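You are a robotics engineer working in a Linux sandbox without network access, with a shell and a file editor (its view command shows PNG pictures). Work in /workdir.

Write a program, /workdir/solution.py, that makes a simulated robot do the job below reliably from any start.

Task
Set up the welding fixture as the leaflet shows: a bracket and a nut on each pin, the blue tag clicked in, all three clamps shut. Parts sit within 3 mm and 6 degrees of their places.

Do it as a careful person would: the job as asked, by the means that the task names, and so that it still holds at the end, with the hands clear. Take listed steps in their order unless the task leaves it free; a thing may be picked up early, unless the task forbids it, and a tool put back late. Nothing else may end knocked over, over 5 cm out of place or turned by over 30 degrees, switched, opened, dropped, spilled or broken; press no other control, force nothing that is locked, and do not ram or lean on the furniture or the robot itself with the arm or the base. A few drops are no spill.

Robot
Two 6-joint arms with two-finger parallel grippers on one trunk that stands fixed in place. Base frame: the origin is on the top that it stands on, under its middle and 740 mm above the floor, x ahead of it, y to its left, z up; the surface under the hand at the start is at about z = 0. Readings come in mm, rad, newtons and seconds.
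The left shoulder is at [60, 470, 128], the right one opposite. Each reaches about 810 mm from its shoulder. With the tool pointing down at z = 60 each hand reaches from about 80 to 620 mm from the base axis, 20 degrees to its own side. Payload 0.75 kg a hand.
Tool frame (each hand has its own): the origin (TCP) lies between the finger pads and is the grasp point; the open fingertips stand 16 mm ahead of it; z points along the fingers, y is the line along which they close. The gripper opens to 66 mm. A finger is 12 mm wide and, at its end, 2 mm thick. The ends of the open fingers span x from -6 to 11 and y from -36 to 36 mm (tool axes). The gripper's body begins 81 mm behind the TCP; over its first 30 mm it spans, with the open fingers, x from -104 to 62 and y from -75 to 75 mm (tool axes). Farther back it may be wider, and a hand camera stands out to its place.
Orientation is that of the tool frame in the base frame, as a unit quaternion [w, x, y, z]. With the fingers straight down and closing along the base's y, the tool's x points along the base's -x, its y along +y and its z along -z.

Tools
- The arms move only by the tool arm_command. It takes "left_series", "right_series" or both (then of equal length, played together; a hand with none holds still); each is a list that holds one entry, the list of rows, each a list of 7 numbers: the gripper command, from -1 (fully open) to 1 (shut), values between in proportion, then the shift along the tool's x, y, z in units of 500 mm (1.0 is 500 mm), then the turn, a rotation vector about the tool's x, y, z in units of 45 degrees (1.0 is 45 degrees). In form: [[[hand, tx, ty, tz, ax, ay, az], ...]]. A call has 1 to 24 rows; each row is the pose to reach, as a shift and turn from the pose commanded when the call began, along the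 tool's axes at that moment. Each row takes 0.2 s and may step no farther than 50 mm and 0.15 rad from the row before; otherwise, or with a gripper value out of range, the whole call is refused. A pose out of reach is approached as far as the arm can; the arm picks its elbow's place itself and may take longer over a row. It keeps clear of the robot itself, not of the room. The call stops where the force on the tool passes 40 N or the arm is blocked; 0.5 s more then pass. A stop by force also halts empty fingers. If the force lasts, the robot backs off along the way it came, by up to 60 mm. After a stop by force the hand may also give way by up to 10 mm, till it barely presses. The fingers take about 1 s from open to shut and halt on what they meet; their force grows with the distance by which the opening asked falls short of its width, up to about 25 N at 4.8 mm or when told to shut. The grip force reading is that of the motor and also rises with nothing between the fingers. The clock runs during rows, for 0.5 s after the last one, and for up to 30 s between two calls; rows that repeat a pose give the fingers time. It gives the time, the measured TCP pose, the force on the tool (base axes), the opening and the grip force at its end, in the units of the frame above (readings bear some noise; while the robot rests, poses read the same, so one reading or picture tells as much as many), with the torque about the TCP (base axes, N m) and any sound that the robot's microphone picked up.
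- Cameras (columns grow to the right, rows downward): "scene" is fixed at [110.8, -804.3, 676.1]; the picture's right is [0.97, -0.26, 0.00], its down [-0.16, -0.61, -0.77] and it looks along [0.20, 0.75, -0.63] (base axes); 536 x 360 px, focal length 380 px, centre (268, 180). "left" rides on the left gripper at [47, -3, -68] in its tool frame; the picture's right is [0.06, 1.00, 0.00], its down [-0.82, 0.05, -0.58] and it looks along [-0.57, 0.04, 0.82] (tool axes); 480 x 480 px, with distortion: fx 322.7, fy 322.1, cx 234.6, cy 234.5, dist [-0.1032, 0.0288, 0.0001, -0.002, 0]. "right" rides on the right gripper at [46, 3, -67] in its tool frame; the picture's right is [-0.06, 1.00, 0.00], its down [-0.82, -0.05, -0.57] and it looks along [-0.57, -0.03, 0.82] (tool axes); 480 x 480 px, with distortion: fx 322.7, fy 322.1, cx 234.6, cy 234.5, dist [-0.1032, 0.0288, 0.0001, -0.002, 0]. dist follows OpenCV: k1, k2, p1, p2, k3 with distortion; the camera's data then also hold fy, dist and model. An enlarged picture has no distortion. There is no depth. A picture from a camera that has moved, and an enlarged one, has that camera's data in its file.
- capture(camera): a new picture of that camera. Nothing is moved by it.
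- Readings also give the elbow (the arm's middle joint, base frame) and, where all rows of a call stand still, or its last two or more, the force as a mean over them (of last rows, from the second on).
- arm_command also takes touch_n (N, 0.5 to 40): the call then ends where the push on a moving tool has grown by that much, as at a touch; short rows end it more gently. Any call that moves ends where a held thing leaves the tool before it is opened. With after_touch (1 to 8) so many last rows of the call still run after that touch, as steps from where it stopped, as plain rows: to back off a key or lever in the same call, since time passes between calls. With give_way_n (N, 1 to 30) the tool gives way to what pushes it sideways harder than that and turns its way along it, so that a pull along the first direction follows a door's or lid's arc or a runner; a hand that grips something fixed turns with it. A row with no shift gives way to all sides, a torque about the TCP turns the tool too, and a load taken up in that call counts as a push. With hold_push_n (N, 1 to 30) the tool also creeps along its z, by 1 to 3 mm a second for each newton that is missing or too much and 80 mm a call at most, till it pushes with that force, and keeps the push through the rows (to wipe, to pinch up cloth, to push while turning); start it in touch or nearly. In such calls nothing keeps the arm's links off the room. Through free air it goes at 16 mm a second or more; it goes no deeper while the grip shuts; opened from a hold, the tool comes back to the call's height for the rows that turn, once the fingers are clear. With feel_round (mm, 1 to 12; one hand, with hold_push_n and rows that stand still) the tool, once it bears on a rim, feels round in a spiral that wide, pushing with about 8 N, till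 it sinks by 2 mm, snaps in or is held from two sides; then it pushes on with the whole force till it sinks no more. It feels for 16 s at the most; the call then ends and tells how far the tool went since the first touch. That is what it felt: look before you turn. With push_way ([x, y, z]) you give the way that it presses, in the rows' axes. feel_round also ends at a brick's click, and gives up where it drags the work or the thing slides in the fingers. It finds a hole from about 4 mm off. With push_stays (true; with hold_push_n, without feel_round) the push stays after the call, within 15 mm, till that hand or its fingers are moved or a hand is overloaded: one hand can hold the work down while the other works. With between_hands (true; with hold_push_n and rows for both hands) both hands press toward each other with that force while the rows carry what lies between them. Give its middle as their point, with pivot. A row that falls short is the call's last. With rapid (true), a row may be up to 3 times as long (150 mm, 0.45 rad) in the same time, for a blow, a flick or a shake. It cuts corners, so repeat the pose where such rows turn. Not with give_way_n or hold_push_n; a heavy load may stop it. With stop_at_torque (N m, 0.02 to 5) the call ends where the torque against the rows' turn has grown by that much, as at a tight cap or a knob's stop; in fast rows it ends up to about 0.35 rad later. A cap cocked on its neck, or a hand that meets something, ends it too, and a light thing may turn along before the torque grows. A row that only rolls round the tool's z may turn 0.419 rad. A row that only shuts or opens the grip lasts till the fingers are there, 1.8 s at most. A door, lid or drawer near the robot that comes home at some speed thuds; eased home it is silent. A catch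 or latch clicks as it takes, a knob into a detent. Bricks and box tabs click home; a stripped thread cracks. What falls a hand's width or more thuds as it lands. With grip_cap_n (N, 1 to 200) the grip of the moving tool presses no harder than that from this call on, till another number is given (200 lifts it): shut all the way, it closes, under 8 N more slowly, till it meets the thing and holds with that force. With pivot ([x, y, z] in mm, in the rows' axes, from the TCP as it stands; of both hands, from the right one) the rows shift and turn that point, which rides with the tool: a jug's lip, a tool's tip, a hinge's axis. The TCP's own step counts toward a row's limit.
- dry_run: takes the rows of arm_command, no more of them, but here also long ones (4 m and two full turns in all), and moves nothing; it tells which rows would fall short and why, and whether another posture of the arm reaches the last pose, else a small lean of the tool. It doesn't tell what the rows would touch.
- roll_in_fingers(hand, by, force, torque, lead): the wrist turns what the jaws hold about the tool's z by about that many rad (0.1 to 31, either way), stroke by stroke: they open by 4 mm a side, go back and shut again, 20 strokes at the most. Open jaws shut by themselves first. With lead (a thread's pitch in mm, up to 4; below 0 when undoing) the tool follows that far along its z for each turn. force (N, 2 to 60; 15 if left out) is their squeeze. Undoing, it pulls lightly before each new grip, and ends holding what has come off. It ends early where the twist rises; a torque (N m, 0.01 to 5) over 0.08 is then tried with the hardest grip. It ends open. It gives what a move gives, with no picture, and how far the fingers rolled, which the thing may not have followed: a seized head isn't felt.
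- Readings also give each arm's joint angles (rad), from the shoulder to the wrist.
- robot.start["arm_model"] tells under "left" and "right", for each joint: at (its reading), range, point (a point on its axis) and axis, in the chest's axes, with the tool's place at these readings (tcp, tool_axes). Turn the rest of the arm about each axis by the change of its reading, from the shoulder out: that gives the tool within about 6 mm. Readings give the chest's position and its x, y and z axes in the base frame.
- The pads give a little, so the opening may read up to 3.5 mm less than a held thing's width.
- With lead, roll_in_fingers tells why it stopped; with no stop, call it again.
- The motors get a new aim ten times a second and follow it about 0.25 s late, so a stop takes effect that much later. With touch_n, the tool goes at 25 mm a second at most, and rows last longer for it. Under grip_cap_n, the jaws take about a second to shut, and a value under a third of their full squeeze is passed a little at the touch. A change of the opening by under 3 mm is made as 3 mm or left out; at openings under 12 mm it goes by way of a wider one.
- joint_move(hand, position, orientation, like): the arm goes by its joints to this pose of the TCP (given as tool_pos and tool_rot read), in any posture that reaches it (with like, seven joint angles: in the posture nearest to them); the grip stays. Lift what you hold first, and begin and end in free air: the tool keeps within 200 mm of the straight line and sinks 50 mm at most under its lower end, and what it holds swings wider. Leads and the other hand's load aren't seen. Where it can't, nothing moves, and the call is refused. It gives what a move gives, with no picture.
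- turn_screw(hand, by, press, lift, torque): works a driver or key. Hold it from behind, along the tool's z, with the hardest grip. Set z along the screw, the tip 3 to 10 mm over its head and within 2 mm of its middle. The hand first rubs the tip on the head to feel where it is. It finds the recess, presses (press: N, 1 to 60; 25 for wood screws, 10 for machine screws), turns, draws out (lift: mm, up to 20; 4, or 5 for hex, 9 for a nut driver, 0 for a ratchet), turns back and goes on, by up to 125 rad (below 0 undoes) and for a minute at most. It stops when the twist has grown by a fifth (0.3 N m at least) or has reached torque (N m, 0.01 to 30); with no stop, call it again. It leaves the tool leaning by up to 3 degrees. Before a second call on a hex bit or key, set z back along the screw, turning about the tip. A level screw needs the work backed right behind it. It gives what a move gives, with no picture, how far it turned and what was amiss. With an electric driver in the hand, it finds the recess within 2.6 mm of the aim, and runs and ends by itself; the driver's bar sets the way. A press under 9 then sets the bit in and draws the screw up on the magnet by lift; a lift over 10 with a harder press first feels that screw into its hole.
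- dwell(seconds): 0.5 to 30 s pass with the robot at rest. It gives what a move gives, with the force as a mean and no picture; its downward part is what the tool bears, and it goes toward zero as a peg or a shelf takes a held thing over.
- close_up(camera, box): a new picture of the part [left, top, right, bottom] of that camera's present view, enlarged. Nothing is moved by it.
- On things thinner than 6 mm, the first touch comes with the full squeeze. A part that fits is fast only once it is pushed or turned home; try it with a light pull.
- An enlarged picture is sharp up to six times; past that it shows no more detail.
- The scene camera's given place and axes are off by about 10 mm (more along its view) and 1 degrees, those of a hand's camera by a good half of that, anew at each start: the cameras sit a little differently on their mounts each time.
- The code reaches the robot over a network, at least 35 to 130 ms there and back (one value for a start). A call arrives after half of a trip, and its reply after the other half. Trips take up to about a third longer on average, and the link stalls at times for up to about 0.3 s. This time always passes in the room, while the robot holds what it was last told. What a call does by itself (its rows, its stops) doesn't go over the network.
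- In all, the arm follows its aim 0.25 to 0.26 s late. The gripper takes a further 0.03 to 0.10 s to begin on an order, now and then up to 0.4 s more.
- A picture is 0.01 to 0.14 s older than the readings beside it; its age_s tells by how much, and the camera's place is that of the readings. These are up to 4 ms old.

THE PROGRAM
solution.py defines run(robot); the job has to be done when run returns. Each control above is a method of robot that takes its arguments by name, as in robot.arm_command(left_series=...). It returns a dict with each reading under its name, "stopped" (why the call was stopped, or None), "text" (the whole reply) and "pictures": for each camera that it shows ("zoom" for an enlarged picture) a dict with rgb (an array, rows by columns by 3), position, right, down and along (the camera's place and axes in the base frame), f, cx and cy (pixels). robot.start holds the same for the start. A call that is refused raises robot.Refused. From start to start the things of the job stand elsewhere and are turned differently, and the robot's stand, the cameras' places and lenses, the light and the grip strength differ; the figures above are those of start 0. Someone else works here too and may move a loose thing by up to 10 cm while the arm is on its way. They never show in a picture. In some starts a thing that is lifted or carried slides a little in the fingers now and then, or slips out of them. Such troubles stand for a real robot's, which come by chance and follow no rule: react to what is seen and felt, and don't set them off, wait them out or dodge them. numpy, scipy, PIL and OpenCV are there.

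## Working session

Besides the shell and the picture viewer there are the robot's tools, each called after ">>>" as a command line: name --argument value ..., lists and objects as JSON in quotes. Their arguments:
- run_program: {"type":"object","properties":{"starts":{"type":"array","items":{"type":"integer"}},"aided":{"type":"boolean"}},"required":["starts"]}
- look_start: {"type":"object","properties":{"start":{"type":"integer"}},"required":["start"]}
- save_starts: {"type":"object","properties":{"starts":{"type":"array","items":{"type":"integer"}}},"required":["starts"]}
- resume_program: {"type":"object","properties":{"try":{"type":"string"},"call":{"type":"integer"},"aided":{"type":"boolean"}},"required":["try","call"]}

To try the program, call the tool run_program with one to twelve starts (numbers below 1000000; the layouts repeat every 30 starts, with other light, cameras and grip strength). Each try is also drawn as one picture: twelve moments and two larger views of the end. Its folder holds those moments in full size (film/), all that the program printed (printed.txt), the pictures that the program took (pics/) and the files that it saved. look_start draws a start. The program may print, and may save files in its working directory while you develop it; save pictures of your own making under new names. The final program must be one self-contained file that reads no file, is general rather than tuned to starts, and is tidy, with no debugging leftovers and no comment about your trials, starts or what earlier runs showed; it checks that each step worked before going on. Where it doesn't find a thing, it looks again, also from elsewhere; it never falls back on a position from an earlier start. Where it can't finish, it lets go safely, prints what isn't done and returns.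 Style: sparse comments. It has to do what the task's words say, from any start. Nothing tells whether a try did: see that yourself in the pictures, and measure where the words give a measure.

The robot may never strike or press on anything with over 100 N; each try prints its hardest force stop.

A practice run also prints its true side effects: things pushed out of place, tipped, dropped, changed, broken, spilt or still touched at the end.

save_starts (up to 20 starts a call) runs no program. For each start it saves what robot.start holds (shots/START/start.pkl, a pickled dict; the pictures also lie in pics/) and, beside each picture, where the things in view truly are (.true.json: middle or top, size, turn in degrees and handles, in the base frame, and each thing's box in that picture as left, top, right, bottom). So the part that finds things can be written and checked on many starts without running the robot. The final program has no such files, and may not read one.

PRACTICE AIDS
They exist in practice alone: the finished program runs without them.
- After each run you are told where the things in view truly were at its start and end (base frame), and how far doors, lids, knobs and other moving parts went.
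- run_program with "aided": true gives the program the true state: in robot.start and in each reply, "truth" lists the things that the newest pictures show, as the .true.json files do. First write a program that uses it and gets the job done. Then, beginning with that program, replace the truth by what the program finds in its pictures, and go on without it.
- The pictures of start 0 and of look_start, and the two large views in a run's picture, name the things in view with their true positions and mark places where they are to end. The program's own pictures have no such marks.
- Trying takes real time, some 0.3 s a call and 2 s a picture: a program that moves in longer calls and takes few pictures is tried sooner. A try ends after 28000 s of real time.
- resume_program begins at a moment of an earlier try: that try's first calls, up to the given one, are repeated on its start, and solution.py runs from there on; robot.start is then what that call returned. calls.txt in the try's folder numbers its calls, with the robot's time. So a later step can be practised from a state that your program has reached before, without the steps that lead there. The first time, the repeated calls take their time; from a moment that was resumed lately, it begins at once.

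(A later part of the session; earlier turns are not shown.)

```bash
cd /workdir; wc -l src/*.py dev/*.py | tail -60; cat src/a_geometry.py src/b_shapes.py
```

```text
   124 src/a_geometry.py
   230 src/b_shapes.py
   303 src/c_vision.py
   187 src/d_arm.py
   190 src/e_cell.py
   106 src/f_search.py
   100 src/g_plan.py
   250 src/h_job.py
    16 dev/b1.py
     6 dev/b2.py
     8 dev/b3.py
     8 dev/b4.py
     4 dev/build.py
    27 dev/c1.py
    17 dev/cal1.py
    47 dev/cal2.py
     6 dev/cal3.py
    23 dev/calu.py
  1490 dev/core.py
    16 dev/d1.py
    15 dev/d2.py
     4 dev/ed.py
    82 dev/fitplate.py
    88 dev/fitplate2.py
    24 dev/fr1.py
     7 dev/fr2.py
    26 dev/fr3.py
    10 dev/fr4.py
     9 dev/fr5.py
    11 dev/g1.py
    14 dev/g2.py
    18 dev/g3.py
    92 dev/h.py
    72 dev/k0.py
     8 dev/l1.py
    16 dev/mont.py
    14 dev/p1.py
    45 dev/p2.py
    71 dev/plate.py
    19 dev/q1.py
     8 dev/q2.py
    12 dev/q3.py
    12 dev/r1.py
    14 dev/s1.py
    47 dev/v0.py
  3896 total
"""Sets up the welding fixture: tag, electrodes, pins, rest blocks, brackets, nuts, clamps.

Lengths are in mm, angles in rad, poses are 4 x 4 matrices. The working frame lies on the
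table under the plate's middle pocket, with x toward the clamps and z up.
"""
import functools
import itertools
import math

import cv2
import numpy as np
from scipy.spatial import ConvexHull
from scipy.spatial.transform import Rotation


class Failed(Exception):
    """A step did not work."""


# ---------------------------------------------------------------- poses

def shift(x=0.0, y=0.0, z=0.0):
    return np.array([[1, 0, 0, x], [0, 1, 0, y], [0, 0, 1, z], [0, 0, 0, 1.0]])


def rx(a):
    c, s = math.cos(a), math.sin(a)
    return np.array([[1, 0, 0, 0], [0, c, -s, 0], [0, s, c, 0], [0, 0, 0, 1]])


def ry(a):
    c, s = math.cos(a), math.sin(a)
    return np.array([[c, 0, s, 0], [0, 1, 0, 0], [-s, 0, c, 0], [0, 0, 0, 1]])


def rz(a):
    c, s = math.cos(a), math.sin(a)
    return np.array([[c, -s, 0, 0], [s, c, 0, 0], [0, 0, 1, 0], [0, 0, 0, 1]])


def inv(pose):
    out = np.eye(4)
    out[:3, :3] = pose[:3, :3].T
    out[:3, 3] = -out[:3, :3] @ pose[:3, 3]
    return out


def from_vector(v):
    out = shift(*v[:3])
    out[:3, :3] = cv2.Rodrigues(np.array(v[3:], float))[0]
    return out


def to_vector(pose):
    return np.r_[pose[:3, 3], Rotation.from_matrix(pose[:3, :3]).as_rotvec()]


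def apply(pose, points):
    return np.asarray(points) @ pose[:3, :3].T + pose[:3, 3]


def norm(v):
    return np.linalg.norm(v, axis=-1)


def apart(a, b):
    return norm(a[:2, 3] - b[:2, 3])


def heading(pose):
    return math.atan2(pose[1, 0], pose[0, 0])


def pointing_down(yaw=0.0, pitch=0.0, roll=0.0):
    """Tool axes; a positive pitch swings the fingers toward the heading yaw."""
    return rz(yaw) @ ry(-pitch) @ rx(roll) @ np.diag([-1.0, 1, -1, 1])


# ---------------------------------------------------------------- arm kinematics, from the shoulder

ELBOW, FOREARM, HAND = np.array([59.55, 0, 300]), 300.0, 199.7
UPPER_ARM, ELBOW_BEND = norm(ELBOW), math.atan2(ELBOW[0], ELBOW[2])
LOWEST = np.array([-2.9, -1.7, 0.50, -2.9, 0.30, -2.95])
HIGHEST = np.array([2.9, 1.18, 3.02, 2.9, 2.14, 2.95])
MASSES = ((0, 0.79, (20.7, 0, 226)), (1, 0.73, (187, 0, 0)), (2, 0.115, (47, 0, 10)), (3, 0.84, (108, 0, 18)))


def links(q):
    upper = rz(q[0]) @ ry(q[1])
    fore = upper @ shift(*ELBOW) @ ry(q[2] - math.pi / 2)
    wrist = fore @ rx(q[3]) @ shift(FOREARM) @ ry(q[4])
    return upper, fore, wrist, wrist @ rx(q[5])


def forward(q):
    return links(q)[3] @ shift(HAND) @ ry(math.pi / 2)


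def inverse(pose):
    wrist = pose[:3, 3] - HAND * pose[:3, 2]
    out = math.hypot(wrist[0], wrist[1])
    span = math.hypot(out, wrist[2])
    if not 20 < span < UPPER_ARM + FOREARM:
        return None
    at_shoulder = math.acos((UPPER_ARM ** 2 + span ** 2 - FOREARM ** 2) / (2 * UPPER_ARM * span))
    at_elbow = math.acos((UPPER_ARM ** 2 + FOREARM ** 2 - span ** 2) / (2 * UPPER_ARM * FOREARM))
    q = [math.atan2(wrist[1], wrist[0]), math.atan2(out, wrist[2]) - at_shoulder - ELBOW_BEND,
         math.pi - at_elbow + ELBOW_BEND]
    w = (rz(q[0]) @ ry(q[1] + q[2] - math.pi / 2)).T @ pose @ ry(-math.pi / 2)
    return np.array(q + [math.atan2(w[1, 0], -w[2, 0]), math.acos(np.clip(w[0, 0], -1, 1)),
                         math.atan2(w[0, 1], w[0, 2])])


def weight_torques(q):
    """Torque of the arm's own weight (N m) at the shoulder and the elbow."""
    frames = links(q)
    outward = np.array([math.cos(q[0]), math.sin(q[0]), 0])
    torques = np.zeros(6)
    for link, mass, centre in MASSES:
        for joint in (1, 2)[:link + 1]:
            torques[joint] += 0.00981 * mass * (apply(frames[link], centre) - frames[joint - 1][:3, 3]) @ outward
    return torques


# ---------------------------------------------------------------- shapes

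ROOMY = 20.0


def box(x0, x1, y0, y1, z0, z1):
    return list(itertools.product((x0, x1), (y0, y1), (z0, z1)))


def ring(radius, z, x=0.0, y=0.0, sides=48):
    a = np.linspace(0, 2 * math.pi, sides + 1)
    return np.c_[x + radius * np.cos(a), y + radius * np.sin(a), np.full(sides + 1, z)]


def drum(radius, z0, z1, top_radius=None, sides=16):
    return np.r_[ring(radius, z0, sides=sides), ring(top_radius or radius, z1, sides=sides)]


def frame(x0, x1, y0, y1, z):
    return [(x0, y0, z), (x1, y0, z), (x1, y1, z), (x0, y1, z), (x0, y0, z)]


def sample_line(line, step):
    line = np.array(line, float)
    along = np.r_[0, np.cumsum(norm(np.diff(line, axis=0)))]
    count = max(1, round(along[-1] / step))
    at = (np.arange(count) + 0.5) * along[-1] / count
    i = np.searchsorted(along, at) - 1
    tangents = (line[i + 1] - line[i]) / (along[i + 1] - along[i])[:, None]
    return line[i] + tangents * (at - along[i])[:, None], tangents


class Shape:
    """Convex pieces, and the edges that a camera sees of them.

    rims are edges of recesses, seen well only from across; barrels (r0, z0, r1, z1) add outlines.
    """

    def __init__(self, pieces, lines=(), rims=(), barrels=(), step=2.0, slack=0.25):
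        self.pieces = [np.array(piece, float) for piece in pieces]
        self.hulls = [ConvexHull(piece) for piece in self.pieces]
        planes = [np.unique(hull.equations.round(4) + 0.0, axis=0) for hull in self.hulls]
        self.planes = np.concatenate(planes)
        self.starts = np.cumsum([0] + [len(p) for p in planes[:-1]])
        corners = np.concatenate(self.pieces)
        self.low, self.high = corners.min(0), corners.max(0)
        self.centre, self.radius = (self.low + self.high) / 2, norm(self.high - self.low) / 2
        self.barrels, self.step, self.slack = barrels, step, slack
        self.lines = [sample_line(line, step) for line in lines]
        self.rims = [sample_line(rim, step / 2) for rim in rims]

    def cloud(self, step):
        """Points on the surface, closer together along its sharp edges."""
        faces, creases = [], []
        for hull in self.hulls:
            for corners, normal, neighbours in zip(hull.points[hull.simplices], hull.equations[:, :3], hull.neighbors):
                n = math.ceil(2 * norm(corners - np.roll(corners, 1, 0)).max() / step)
                mix = np.array([(i, j, n - i - j) for i in range(n + 1) for j in range(n + 1 - i)])
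                sharp = ((mix == 0) & (hull.equations[neighbours, :3] @ normal < 0.8)).any(1)
                faces.append(mix @ corners / n)
                creases.append(faces[-1][sharp])
        corners = np.concatenate([hull.points[hull.vertices] for hull in self.hulls])
        return np.r_[thin_out(corners, step / 4), thin_out(np.concatenate(creases), step / 2), thin_out(np.concatenate(faces), step)]

    def edges(self, eye):
        parts = list(self.lines)
        for points, tangents in self.rims:
            sight = eye - points
            across = (np.cross([0, 0, 1], tangents) * sight).sum(1) > 0.08 * norm(sight)
            parts.append((points[across], tangents[across]))
        for r0, z0, r1, z1 in self.barrels:
            grazing = (r0 + (r1 - r0) * (eye[2] - z0) / (z1 - z0)) / norm(eye[:2])
            for side in (-1, 1) if abs(grazing) < 0.7 else ():
                turn = rz(math.atan2(eye[1], eye[0]) + side * math.acos(grazing))
                parts.append(sample_line(apply(turn, [(r0, 0, z0), (r1, 0, z1)]), self.step))
        return [np.concatenate(column) for column in zip(*parts)]


def thin_out(points, step):
    return points[np.unique(np.round(points / step), axis=0, return_index=True)[1]]


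class Thing:
    """A shape at a pose; depth is how far it has to rise to come free, stock are the parts that stand in it."""

    def __init__(self, shape, pose, kind=None):
        self.shape, self.pose, self.kind = shape, pose, kind
        self.depth, self.stock = 0.0, []

    def move(self, pose):
        for part in self.stock:
            part.pose = pose @ inv(self.pose) @ part.pose
        self.pose = pose

    @property
    def corners(self):
        return apply(self.pose, np.concatenate(self.shape.pieces))

    def gap(self, points, needed=0.0):
        """Least room that the points have beyond what they need, never overstated and ROOMY at most."""
        shape, local = self.shape, apply(inv(self.pose), points)
        needed = np.broadcast_to(needed, len(local))
        near = np.maximum(shape.low - local, local - shape.high).max(1) < needed + ROOMY
        if not near.any():
            return ROOMY
        over = local[near] @ shape.planes[:, :3].T + shape.planes[:, 3]
        return min(ROOMY, (np.maximum.reduceat(over, shape.starts, axis=1).min(1) - needed[near]).min())

    def hides(self, points, eye, grown=0.0):
        """Whether the line of sight to each point passes through this thing."""
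        shape, back = self.shape, inv(self.pose)
        local, eye = apply(back, points), apply(back, eye)
        sight = local - eye
        nearest = np.clip(sight @ (shape.centre - eye) / (sight ** 2).sum(1), 0, 1)
        near = norm(eye + sight * nearest[:, None] - shape.centre) < shape.radius + 2 * abs(grown)
        out = np.zeros(len(local), bool)
        if near.any():
            a = local[near] @ shape.planes[:, :3].T + shape.planes[:, 3] - grown
            b = shape.planes[:, :3] @ eye + shape.planes[:, 3] - grown
            cross = a / np.where(a == b, 1, a - b)
            enter = np.maximum.reduceat(np.where(a > 0, np.where(b > 0, 2, cross), 0), shape.starts, axis=1)
            leave = np.minimum.reduceat(np.where((a <= 0) & (b > 0), cross, 1), shape.starts, axis=1)
            out[near] = (enter < leave).any(1)
        return out


def bracket_shape():
    # Along each wall: x, y of its outer face and its height; the hole is the origin.
    walls = (((-97, 21, 23), (-90, 26, 26), (-85, 27.5, 27), (-66, 27.5, 27), (-60, 26, 22), (-55, 27, 19),
              (-33, 27, 19), (-27, 24, 19), (-17, 32, 28), (-11, 32, 33), (1, 32, 33), (14, 32, 21), (22, 26, 20),
              (33, 23, 20), (40, 24, 22), (45, 29, 24), (61, 29, 24), (68, 29, 15)),
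             ((-97, -19, 22), (-91, -24, 25), (-85, -26, 26), (-62, -26, 26), (-55, -24, 22), (-48, -21, 18),
              (-40, -18.5, 18), (-30, -17.5, 18), (-22, -20, 19), (-12, -31, 27), (0, -32, 27), (20, -32, 27),
              (26, -30, 26), (36, -12, 6), (68, 8, 3)))
    pieces, lines = [], [ring(4.8, 2), [(-97, -17, 2), (-97, 19, 2)], [(68, 9, 2), (68, 27, 2)]]
    for wall, inward in zip(walls, (-2, 2)):
        lines.append(np.array(wall) + (0, inward / 2, 0))
        for ends in zip(wall, wall[1:]):
            pieces.append([(x, y + dy, z) for x, y, top in ends for dy in (0, inward) for z in (0, top)])
    for cuts in ((-97, -88, -62, -40), (-40, -28), (-28, -15, 14, 28), (28, 36), (36, 45, 68)):
        pieces.append([(x, np.interp(x, *np.array(wall).T[:2]), z) for x in cuts for wall in walls for z in (0, 2)])
    return Shape(pieces, lines, slack=0.7)


def block_shape():
    ear = ((31, 29.5), (31, 35.5), (34.5, 42), (39.5, 42), (39.5, 29.5))
    pieces, lines = [box(-39.5, 39.5, -12, 12, 0, 29.5)], [frame(-39.5, 39.5, -12, 12, 0)]
    for side in (-1, 1):
        pieces.append([(side * x, y, z) for x, z in ear for y in (-12, 12)])
        lines += [frame(side * 34.5, side * 39.5, -12, 12, 42), [(-31, side * 12, 29.5), (31, side * 12, 29.5)]]
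        lines += [[(side * 39.5, y, 0), (side * 39.5, y, 42)] for y in (-12, 12)]
    return Shape(pieces, lines)


def finger_shape(side):
    sections = ((16, -2.3, 8, 2), (0, -7, 12.5, 9), (-45, -25, 26, 25), (-72, -20, 24, 25))
    rings = [box(x0, x1, 0, side * thick, z, z) for z, x0, x1, thick in sections]
    return Shape([a + b for a, b in zip(rings, rings[1:])])


STATIONS = (-100.0, 0.0, 100.0)
TOP, POCKET_FLOOR, TAG_FLOOR, SLOT_FLOOR = 18.0, 8.0, 9.0, 8.0
TAG_PLACE, SLOT_X = (-62.0, -50.0), 74.6
PIVOT_X, PIVOT_Z = 132.0, 66.0
HOLDER_TOP, HOLDER_ROW = 20.0, (-60, 0, 60)

PLATE = Shape([box(-85, 155, -160, 160, 0, TOP)], [frame(-85, 155, -160, 160, TOP)],
              [ring(12.8, TOP, *TAG_PLACE)] + [ring(15.8, TOP, 0, y) for y in STATIONS]
              + [frame(SLOT_X - 12.6, SLOT_X + 12.6, y - 40.2, y + 40.2, TOP) for y in STATIONS], step=6)
CLAMP_FOOT = Shape([box(-17, 17, -22, 22, TOP, TOP + 3), box(-12, 12, -11, 11, TOP, 74)])
# About the pivot, as it stands when open: arm, pad, bolt and handle.
LEVER = Shape([box(-5, 5, -5, 5, 0, 67), apply(shift(z=58) @ ry(math.pi / 2), drum(7, -24.5, -15.5)),
               box(-16, 11, -3, 3, 55, 61), box(0, 25, -4, 4, -4, 4), box(25, 77, -6.5, 6.5, -6.5, 6.5)],
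              [frame(26, 76, -6, 6, 6), frame(26, 76, -6, 6, -6)], slack=0.8)
LEAFLET = Shape([[(x, y, z) for x, z in ((0, 0), (193, 0), (193, 265)) for y in (-210, 210)]],
                [[(0, -210, 2), (191, -210, 265), (191, 210, 265), (0, 210, 2), (0, -210, 2)]], step=8)
MAST = Shape([drum(50, 0, 120), drum(28, 120, 900)])
MAST_ZONE = Shape([drum(50, 0, 900), box(-400, 0, -50, 50, 0, 900)])
CLUTTER = Shape([box(-900, 900, -900, 900, 0, 36)])
ARM_FOOT = Shape([drum(108, 0, 30), drum(72, 30, 160)])
HOLDER = Shape([box(-34, 34, -85, 85, 0, HOLDER_TOP)],
               [frame(-34, 34, -85, 85, HOLDER_TOP), frame(-34, 34, -85, 85, 0)], step=4)
TAG = Shape([np.r_[drum(12, 0, 23.8), ring(10.8, 25, sides=16)]], [ring(12, 23.8), ring(12, 0)],
            barrels=[(12, 0, 12, 23.8)], step=1.5)
ELECTRODE = Shape([np.r_[drum(15, 0, 28.8), ring(13.8, 30, sides=16)]], [ring(15, 28.8), ring(7.3, 30), ring(15, 0)],
                  barrels=[(15, 0, 15, 28.8)], step=1.5)
PIN = Shape([drum(6, 0, 29), drum(4.4, 29, 47), drum(4.4, 47, 53, 2)], [ring(6, 0.7), ring(6, 29), ring(2, 53)],
            [ring(4.4, 47)], [(6, 1, 6, 29), (4.4, 29, 4.4, 47), (4.4, 47, 2, 53)], step=1)
NUT = Shape([drum(9.8, 0, 8, sides=6)], [ring(9.8, 8, sides=6), ring(4.8, 8), ring(9.8, 0, sides=6)], step=1)
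BLOCK = block_shape()
BRACKET = bracket_shape()


class Kind:
    """A sort of part: its look, the turn after which it repeats (0 if round) and how it is held.

    The fingers close along its y to width, at one of the holds, on the span of heights, and lean by lean at most.
    """

    def __init__(self, name, shape, colour, period, width, span=(0, 0), lean=0.0, holds=((0, 0),)):
        self.name, self.shape, self.colour, self.period = name, shape, colour, period
        self.width, self.span = width, span
        self.play = 0.06 if name == "bracket" else 0.01 if period else 1e-4
        self.cloud = shape.cloud(12)
        self.rests = [np.eye(4)]
        self.spins = [rz(a) for a in np.arange(0, 6.28, period or math.pi / 12)]
        self.grasps, depth = [], (span[1] - span[0]) / 2
        for hold, pitch in itertools.product(holds, (0, 0.15, -0.15, 0.3, -0.3, 0.42, -0.42, 0.5, -0.5, 0.62, -0.62, 0.8, -0.8)):
            height = span[0] + depth * math.cos(pitch) + 5 * abs(math.sin(pitch))
            self.grasps += [shift(*hold, height) @ pointing_down(yaw, pitch) @ shift(-3, 0, depth - 16)
                            for yaw in (0, math.pi)[:1 + (len(self.spins) == 1)] if abs(pitch) <= lean]


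KINDS = {kind.name: kind for kind in (
    Kind("tag", TAG, "blue", 0, 24, (13.5, 25), 0.8),
    Kind("electrode", ELECTRODE, "copper", 0, 30, (14, 30), 0.8),
    Kind("pin", PIN, "any", 0, 8.8, (32, 46), 0.8),
    Kind("block", BLOCK, "white", math.pi, 24, (14, 29.5), 0.8, [(x, 0) for x in (0, -6, 6, -12, 12)]),
    Kind("bracket", BRACKET, "any", 2 * math.pi, 45, (4, 18), 0.3, [(-35, 4.5)]),
    Kind("nut", NUT, "any", math.pi / 3, 17, (1.8, 8), 0.45),
    Kind("holder", HOLDER, "any", math.pi, 68))}

FINGERS = {side: finger_shape(side) for side in (-1, 1)}
FINGER_CLOUDS = {side: finger.cloud(11) for side, finger in FINGERS.items()}
HOUSING = [(x, y, z) for x, z in ((-110, -117), (-68, -133), (-60, -108), (-98, -91)) for y in (-23, 23)]
BACK_PLATE = box(-19, 19, -75, 75, -98, -90) + box(-31, 31, -24, 24, -98, -90)
BODY_CLOUD = Shape([box(-18, 18, -75, 75, -90, -72), BACK_PLATE, box(-38, 14, -23, 23, -130, -83),
                    drum(38, -215, -130), box(-66, -38, -14, 14, -128, -106), HOUSING,
                    box(18, 58, -9, 9, -90, -69)]).cloud(16)
```

```bash
cd /workdir; cat src/c_vision.py
```

```text
# ---------------------------------------------------------------- seeing

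def camera_pose(picture):
    u, _, v = np.linalg.svd(np.array([picture["right"], picture["down"], picture["along"]]).T)
    pose = shift(*picture["position"])
    pose[:3, :3] = u @ v
    return pose


class Fit:
    """An edge fit: the pose, its information, how many edge points were in sight and the share that matched."""

    def __init__(self, pose, information=None, count=0, share=0.0):
        self.pose, self.information, self.count, self.share = pose, information, count, share


class View:
    """An undistorted picture of a hand's camera."""

    def __init__(self, picture, arm):
        self.arm = arm
        self.width = max(arm.width, arm.load.part.kind.width + 2 if arm.load else 0)
        self.q = inverse(inv(arm.shoulder) @ camera_pose(picture) @ inv(arm.given_mount))
        self.focal = np.array([picture["f"], picture.get("fy", picture["f"])])
        self.middle = np.array([picture["cx"], picture["cy"]])
        self.size = np.array(picture["rgb"].shape[1::-1])
        lens = np.r_[np.c_[np.diag(self.focal), self.middle], [[0, 0, 1]]]
        maps = cv2.initUndistortRectifyMap(lens, np.array(picture.get("dist", np.zeros(5)), float), None, lens,
                                           tuple(self.size), cv2.CV_32FC1)
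        self.rgb = cv2.remap(picture["rgb"], *maps, cv2.INTER_CUBIC, borderMode=cv2.BORDER_REPLICATE)
        self.place()

    def place(self):
        self.tool = self.arm.tool_at(self.q)
        self.camera = self.tool @ self.arm.mount
        self.eye = self.camera[:3, 3]
        self.fingers = [Thing(shape, self.tool @ shift(y=side * self.width / 2)) for side, shape in FINGERS.items()]

    def blurred(self, sigma):
        return cv2.GaussianBlur(self.rgb.astype(np.float32), (0, 0), sigma)

    def project(self, pose, points):
        local = apply(inv(self.camera) @ pose, points)
        return local[..., :2] / np.maximum(local[..., 2:], 1) * self.focal + self.middle

    def on_level(self, pixels, z):
        flat = (np.asarray(pixels) - self.middle) / self.focal
        rays = np.c_[flat, np.ones(len(flat))] @ self.camera[:3, :3].T
        return self.eye + rays * ((z - self.eye[2]) / np.minimum(rays[:, 2], -0.05))[:, None]

    def in_sight(self, points, others):
        pixels = self.project(np.eye(4), points)
        seen = ((pixels > 4) & (pixels < self.size - 5)).all(1)
        for other in self.fingers + list(others):
            seen[seen] = ~other.hides(points[seen], self.eye, 0.7)
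        return seen

    def edges(self, shape, pose, others):
        points, tangents = shape.edges(apply(inv(pose), self.eye))
        world = apply(pose, points)
        lifted = world + 1.2 * (self.eye - world) / norm(self.eye - world)[:, None]
        seen = self.in_sight(lifted, others) & ~Thing(shape, pose).hides(world, self.eye, -0.25)
        return points[seen], tangents[seen]

    def normals(self, pose, points, tangents):
        pixels = self.project(pose, points)
        along = self.project(pose, points + 0.1 * tangents) - pixels
        return pixels, along[:, ::-1] * (-1, 1) / (norm(along)[:, None] + 1e-9)

    def scale(self, shape, pose):
        """Pixels per mm at the thing."""
        return self.focal[0] / norm(apply(pose, shape.centre) - self.eye)

    def scan(self, shape, pose, others, reach, turn=0.0, axis=2):
        """Best match of the edges on a grid of turns about one of the shape's axes and shifts across it."""
        points, tangents = self.edges(shape, pose, others)
        if len(points) < 8:
            return pose
        points, tangents = (column[::len(column) // 160 + 1] for column in (points, tangents))
        scale = self.scale(shape, pose)
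        step = max(1 / scale, reach / 16, 0.3)
        image = self.blurred(step * scale)
        gradient = [cv2.Sobel(image, -1, dx, 1 - dx) * step * scale / 8 for dx in (1, 0)]
        steps = np.arange(-round(reach / step), round(reach / step) + 1) * step
        shifts = np.array(list(itertools.product(steps, steps))) @ np.delete(np.eye(3), axis, 0)
        turns = min(12, math.ceil(turn * shape.radius / step / 2))
        best = (-1, pose)
        for angle in np.linspace(-turn, turn, 2 * turns + 1) if turns else [0]:
            turned = pose @ shift(*shape.centre) @ (rx, ry, rz)[axis](angle) @ shift(*-shape.centre)
            normals = self.normals(turned, points, tangents)[1].astype(np.float32)
            pixels = self.project(turned, points + shifts[:, None]).astype(np.float32)
            across = norm(sum(cv2.remap(g, pixels, None, cv2.INTER_LINEAR) * normals[:, i, None]
                              for i, g in enumerate(gradient)))
            scores = (across / (across + 8)).mean(1) * (1 - 0.1 * (norm(shifts) / reach) ** 2)
            scores *= 1 - 0.1 * (angle / (turn or 1)) ** 2
            if scores.max() > best[0]:
                best = (scores.max(), turned @ shift(*shifts[scores.argmax()]))
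        return best[1]

    def fit(self, shape, pose, others, spread, reach=2.0, start=None, about=(0, 0, 0)):
        """Draws the shape's edges onto the picture's; spread tells how far it may shift and turn about a point."""
        prior, lever = pose, np.eye(6)
        lever[:3, 3:] = np.cross(about, np.eye(3))
        stiffness = lever.T @ np.diag(1 / np.array(spread, float) ** 2) @ lever
        image, scale = self.blurred(0.7), self.scale(shape, pose)
        tolerance = max(0.8, shape.slack * scale)
        pose = pose if start is None else start
        for span in np.geomspace(max(4, reach * scale), 2 * tolerance, 6):
            points, tangents = self.edges(shape, pose, others)
            if len(points) < 8:
                return Fit(pose)
            pixels, normals = self.normals(pose, points, tangents)
            offsets, found = nearest_edges(image, pixels, normals, span)
            targets = pixels + normals * offsets[:, None]
            doubt = tolerance ** 2 * max(1, len(points) / 30)
            for _ in range(3):
                relative = inv(self.camera) @ pose
                local = apply(relative, points)
                misses = ((self.project(pose, points) - targets) * normals).sum(1)
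                pull = normals * self.focal / local[:, 2:]
                pull = np.c_[pull, -(pull * local[:, :2]).sum(1) / local[:, 2]] @ relative[:3, :3]
                slopes = np.c_[pull, np.cross(points, pull)]
                weights = found / (1 + (3 * misses / span) ** 2)
                information = slopes.T @ (slopes * weights[:, None])
                error = slopes.T @ (weights * misses) + doubt * stiffness @ to_vector(inv(prior) @ pose)
                pose = pose @ from_vector(-np.linalg.solve(information + doubt * stiffness, error))
        return Fit(pose, information, len(points), float((found & (abs(misses) < tolerance)).mean()))

    def colours(self):
        """Masks of what is not the table's teal, by the colour names of the parts."""
        r, g, b = cv2.split(self.blurred(1.0))
        teal = (g - r) / (g + r + 12)
        table = (teal > 0.1) & (teal < 0.45) & (b < 1.45 * g) & (g > 30)
        level, light = (np.median(teal[table]), np.median(g[table])) if table.sum() > 2000 else (0.25, 80)
        plain = teal < 0.45 * level
        return {"any": plain, "white": plain & (g > light) & (r < 1.5 * b),
                "blue": (b > 1.45 * g + 4) & (b > 1.8 * r),
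                "copper": (r > 1.7 * b + 6) & (r > 1.25 * g) & (g > 1.15 * b),
                "red": (r > 2.3 * g) & (r > 2 * b) & (r > 50) & (g < 1.3 * b)}

    def open_table(self, others, level=0.0):
        """Mask of the pixels whose sight reaches the level past the fingers and the given things."""
        u, v = np.meshgrid(np.arange(0, self.size[0], 4) + 1.5, np.arange(0, self.size[1], 4) + 1.5)
        points = self.on_level(np.c_[u.ravel(), v.ravel()], level + 1)
        seen = norm(points - self.eye) < 2.2 * (self.eye[2] - level)
        for other in self.fingers + list(others):
            seen[seen] = ~other.hides(points[seen], self.eye, 2.0 if other in self.fingers else 3.0)
        return cv2.resize(seen.reshape(u.shape).astype(np.uint8), tuple(self.size), interpolation=cv2.INTER_NEAREST) > 0

    def outline(self, shape, pose, size, corner=0.0, zoom=1.0):
        mask = np.zeros((size, size), np.uint8)
        for piece in shape.pieces:
            pixels = np.clip((self.project(pose, piece) - corner) * zoom, -2000, 2000)
            cv2.fillConvexPoly(mask, cv2.convexHull(np.round(pixels * 8).astype(np.int32)), 1, shift=3)
        return mask

    def evidence(self, kind, seen):
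        """For each pixel, how well it suits the inside and the surroundings of a thing of this kind."""
        own, other = self.colours[kind.colour], self.colours["any"]
        inside = np.select([own, other], [1, 0.3], -1)
        outside = 1 - 2 * (own if kind.colour in ("blue", "copper") else other)
        return np.float32(inside * seen), np.float32(outside * seen)

    def detect(self, kinds, others, level=0.0):
        """Score, kind and pose of each thing that rests on the level."""
        seen, found = self.open_table(others, level), []
        scale, claimed = self.focal[0] / (self.eye[2] - level), np.zeros(seen.shape, np.uint8)
        for colour in ("blue", "copper", "any"):
            group = [kind for kind in kinds if kind.colour.replace("white", "any") == colour]
            for _ in range(8 if group else 0):
                size = max(3, round(0.5 * scale * min(kind.width for kind in group)))
                dense = cv2.blur(np.float32(self.colours[colour] & seen & (claimed == 0)), (size, size))
                if dense.max() < 0.7:
                    break
                blobs = cv2.connectedComponents(np.uint8(dense > dense.max() - 0.1))[1]
                blob = blobs == blobs.flat[dense.argmax()]
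                pixels = np.argwhere(blob)[:, ::-1]
                seed = pixels[norm(pixels - pixels.mean(0)).argmin()]
                score, kind, pose = max((self.explain(kind, rest, seed, level, seen)
                                         for kind in group for rest in kind.rests), key=lambda entry: entry[0])
                if score > 0.3:
                    found.append((score, kind, pose))
                    blob = self.outline(kind.shape, pose, len(seen))
                    cv2.circle(blob, seed.tolist(), size, 1, -1)
                claimed |= cv2.dilate(np.uint8(blob), np.ones((size + 2, size + 2)))
        return found

    def explain(self, kind, rest, pixel, level, seen):
        """The best match of a kind, lying in the given way, with the blob at the pixel."""
        evidence, centre = self.evidence(kind, seen), apply(rest, kind.shape.centre)
        upright = rest[2, 2] > 0.9
        period = kind.period if upright else 2 * math.pi
        at = self.on_level([pixel], level + centre[2])[0]
        pose = shift(*at - centre) @ rest
        for turns, slack in ((np.arange(0, period + 0.01, 0.2), 0.7 * kind.shape.radius),
                             (np.linspace(-0.15, 0.15, 7) if period else [0], 6)):
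            at = apply(pose, kind.shape.centre)
            score, pose = self.match(kind.shape, [shift(*at) @ rz(a) @ shift(*-at) @ pose for a in turns], evidence, slack)
        body = self.outline(kind.shape, pose, len(seen))
        rim = 2 * math.ceil(7 * self.focal[0] / norm(self.eye - at)) + 1
        share = seen[cv2.dilate(body, np.ones((rim, rim))) > 0].sum() / max(cv2.dilate(body, np.ones((rim, rim))).sum(), 1)
        return score / (0.4 + 0.6 * share) - 0.02 * (not upright), kind, pose

    def match(self, shape, poses, evidence, slack):
        """The pose, shifted by up to slack, whose outline is filled with the colour and has none around it."""
        centre = apply(poses[0], shape.centre)
        middle = self.project(np.eye(4), centre)
        scale = self.focal[0] / max(apply(inv(self.camera), centre)[2], 40)
        zoom = min(1.0, 36 / (shape.radius * scale))
        half, slide, rim = (math.ceil(length * scale * zoom) for length in (1.35 * shape.radius + 8, slack, 7))
        cut = np.c_[np.eye(2) * zoom, half + slide - middle * zoom]
        images = [cv2.warpAffine(image, cut, (2 * (half + slide) + 1,) * 2) for image in evidence]
        best = (-9, poses[0])
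        for pose in poses:
            body = self.outline(shape, pose, 2 * half + 1, middle - half / zoom, zoom)
            around = cv2.dilate(body, cv2.getStructuringElement(cv2.MORPH_ELLIPSE, (2 * rim + 1,) * 2)) - body
            scores = sum(cv2.matchTemplate(image, np.float32(mask), cv2.TM_CCORR) / max(int(mask.sum()), 1)
                         for image, mask in zip(images, (body, around))) / 2
            _, score, _, place = cv2.minMaxLoc(scores)
            if score > best[0]:
                pixel = middle + (np.array(place) - slide) / zoom
                best = (score, shift(*self.on_level([pixel], centre[2])[0] - centre) @ pose)
        return best

    def locate(self, thing, others, reach, turn=0.12):
        """Fits a thing that rests near its pose."""
        kind, pose = thing.kind, thing.pose
        upright = pose[2, 2] > 0.9
        if upright:
            pose = self.scan(kind.shape, pose, others, reach, turn if kind.period else 0)
        spread = (5, 5, 0.4, 0.003, 0.003, 0.1 if kind.period else 1e-4) if upright else (3, 3, 3, 0.1, 0.1, 0.02)
        return self.fit(kind.shape, pose, others, spread)

    def filled(self, kind, pose, others):
        """The share of a thing's surface in sight that has its colour."""
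        points = apply(pose, kind.shape.centre + 0.85 * (kind.cloud - kind.shape.centre))
        lifted = points + 4 * (self.eye - points) / norm(self.eye - points)[:, None]
        u, v = np.round(self.project(np.eye(4), points[self.in_sight(lifted, others)])).astype(int).T
        return self.colours[kind.colour][v, u].sum() / max(len(u), 5)


def nearest_edges(image, pixels, normals, reach):
    """Offset along each normal to the strongest near edge, and whether there is one."""
    steps = np.arange(-reach - 1, reach + 1.01, 0.5)
    across = pixels[:, None] + steps[:, None] * normals[:, None]
    along = (normals[:, ::-1] * (-1, 1))[:, None]
    profiles = sum(cv2.remap(image, (across + k * along).astype(np.float32), None, cv2.INTER_LINEAR,
                             borderMode=cv2.BORDER_REPLICATE) for k in (-1, 0, 1)) / 3
    slopes = norm(np.gradient(profiles, steps, axis=1)) / math.sqrt(3)
    before, here, after = slopes[:, :-2], slopes[:, 1:-1], slopes[:, 2:]
    peaks = np.where((here >= before) & (here > after), here, 0)
    best = np.arange(len(pixels)), np.argmax(peaks * np.exp(-(steps[1:-1] / reach) ** 2), axis=1)
    bend = np.minimum(before[best] - 2 * here[best] + after[best], -1e-6)
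    offsets = steps[1:-1][best[1]] + np.clip(0.25 * (before[best] - after[best]) / bend, -0.5, 0.5)
    return offsets, peaks[best] > 1.5 + 0.006 * profiles.mean((1, 2))


def find_plate(views):
    """Rough pose of the plate: a rectangle that is not table, with three red handles behind it."""
    cell = 4
    grid = np.stack(np.meshgrid(np.arange(-100, 750, cell), np.arange(-450, 450, cell), indexing="ij"), -1)
    solid, handles = np.zeros((2, *grid.shape[:2]), np.float32)
    for view in views:
        colours, seen = view.colours, view.open_table([])
        for image, z, total in ((colours["any"] * 2 - 1, TOP, solid), (colours["red"], PIVOT_Z, handles)):
            pixels = view.project(shift(z=z), np.dstack([grid, np.zeros(grid.shape[:2])])).astype(np.float32)
            total += cv2.remap((image * seen).astype(np.float32), pixels, None, cv2.INTER_LINEAR)
    solid, handles = np.clip(solid, -1, 1), cv2.dilate(np.clip(handles, 0, 1), np.ones((5, 5)))
    window = np.stack(np.meshgrid(*[np.arange(-65, 66) * cell] * 2, indexing="ij"), -1)
    found = []
    for yaw in np.radians(np.arange(-40, 41, 2)):
        x, y = np.moveaxis(window @ rz(yaw)[:2, :2], -1, 0)
        out = np.maximum(abs(x - 35) - 120, abs(y) - 160)
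        body = np.select([out < -30, out < 0, (out < 25) & (x < 150)], [0.4, 1, -1])
        grips = (abs(x - PIVOT_X - 50) < 28) & (abs((y + 50) % 100 - 50) < 8) & (abs(y) < 120)
        scores = sum(cv2.filter2D(image, -1, (weight * mask / abs(mask).sum()).astype(np.float32), borderType=0)
                     for image, mask, weight in ((solid, body, 1), (handles, grips, 0.3)))
        found.append((scores.max(), yaw, *grid.reshape(-1, 2)[scores.argmax()]))
    _, yaw, x, y = max(found)
    return shift(x, y) @ rz(yaw)




def find_leaflet(views, others):
    """Pose of the leaflet that leans behind the plate: light inside its border and not beyond it."""
    slope = np.array([191, 0, 263]) / 325
    up, across = np.arange(10, 200, 20), np.arange(-200, 201, 20)
    border = [[a * slope + (0, side * (210 + out), 2) for a in up for side in (-1, 1)]
              + [(0, y, 2) - out * slope * (1, 1, out < 0) for y in across] for out in (-5, 5)]
    shifts = np.array(list(itertools.product(np.arange(190, 310, 4), np.arange(-180, 181, 5), [0])))
    lights = [cv2.blur(np.float32((view.colours["white"] * 2 - 1) * view.open_table(others)), (5, 5)) for view in views]
    found = []
    for yaw in np.radians(np.arange(-9, 9.1, 1.5)):
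        scores = 0
        for view, light in zip(views, lights):
            for points, sign in zip(border, (1, -1)):
                pixels = view.project(np.eye(4), apply(rz(yaw), points) + shifts[:, None])
                scores += sign * cv2.remap(light, np.float32(pixels), None, cv2.INTER_LINEAR).sum(1)
        found.append((scores.max(), yaw, *shifts[scores.argmax()]))
    _, yaw, x, y, _ = max(found)
    return shift(x, y) @ rz(yaw)
```

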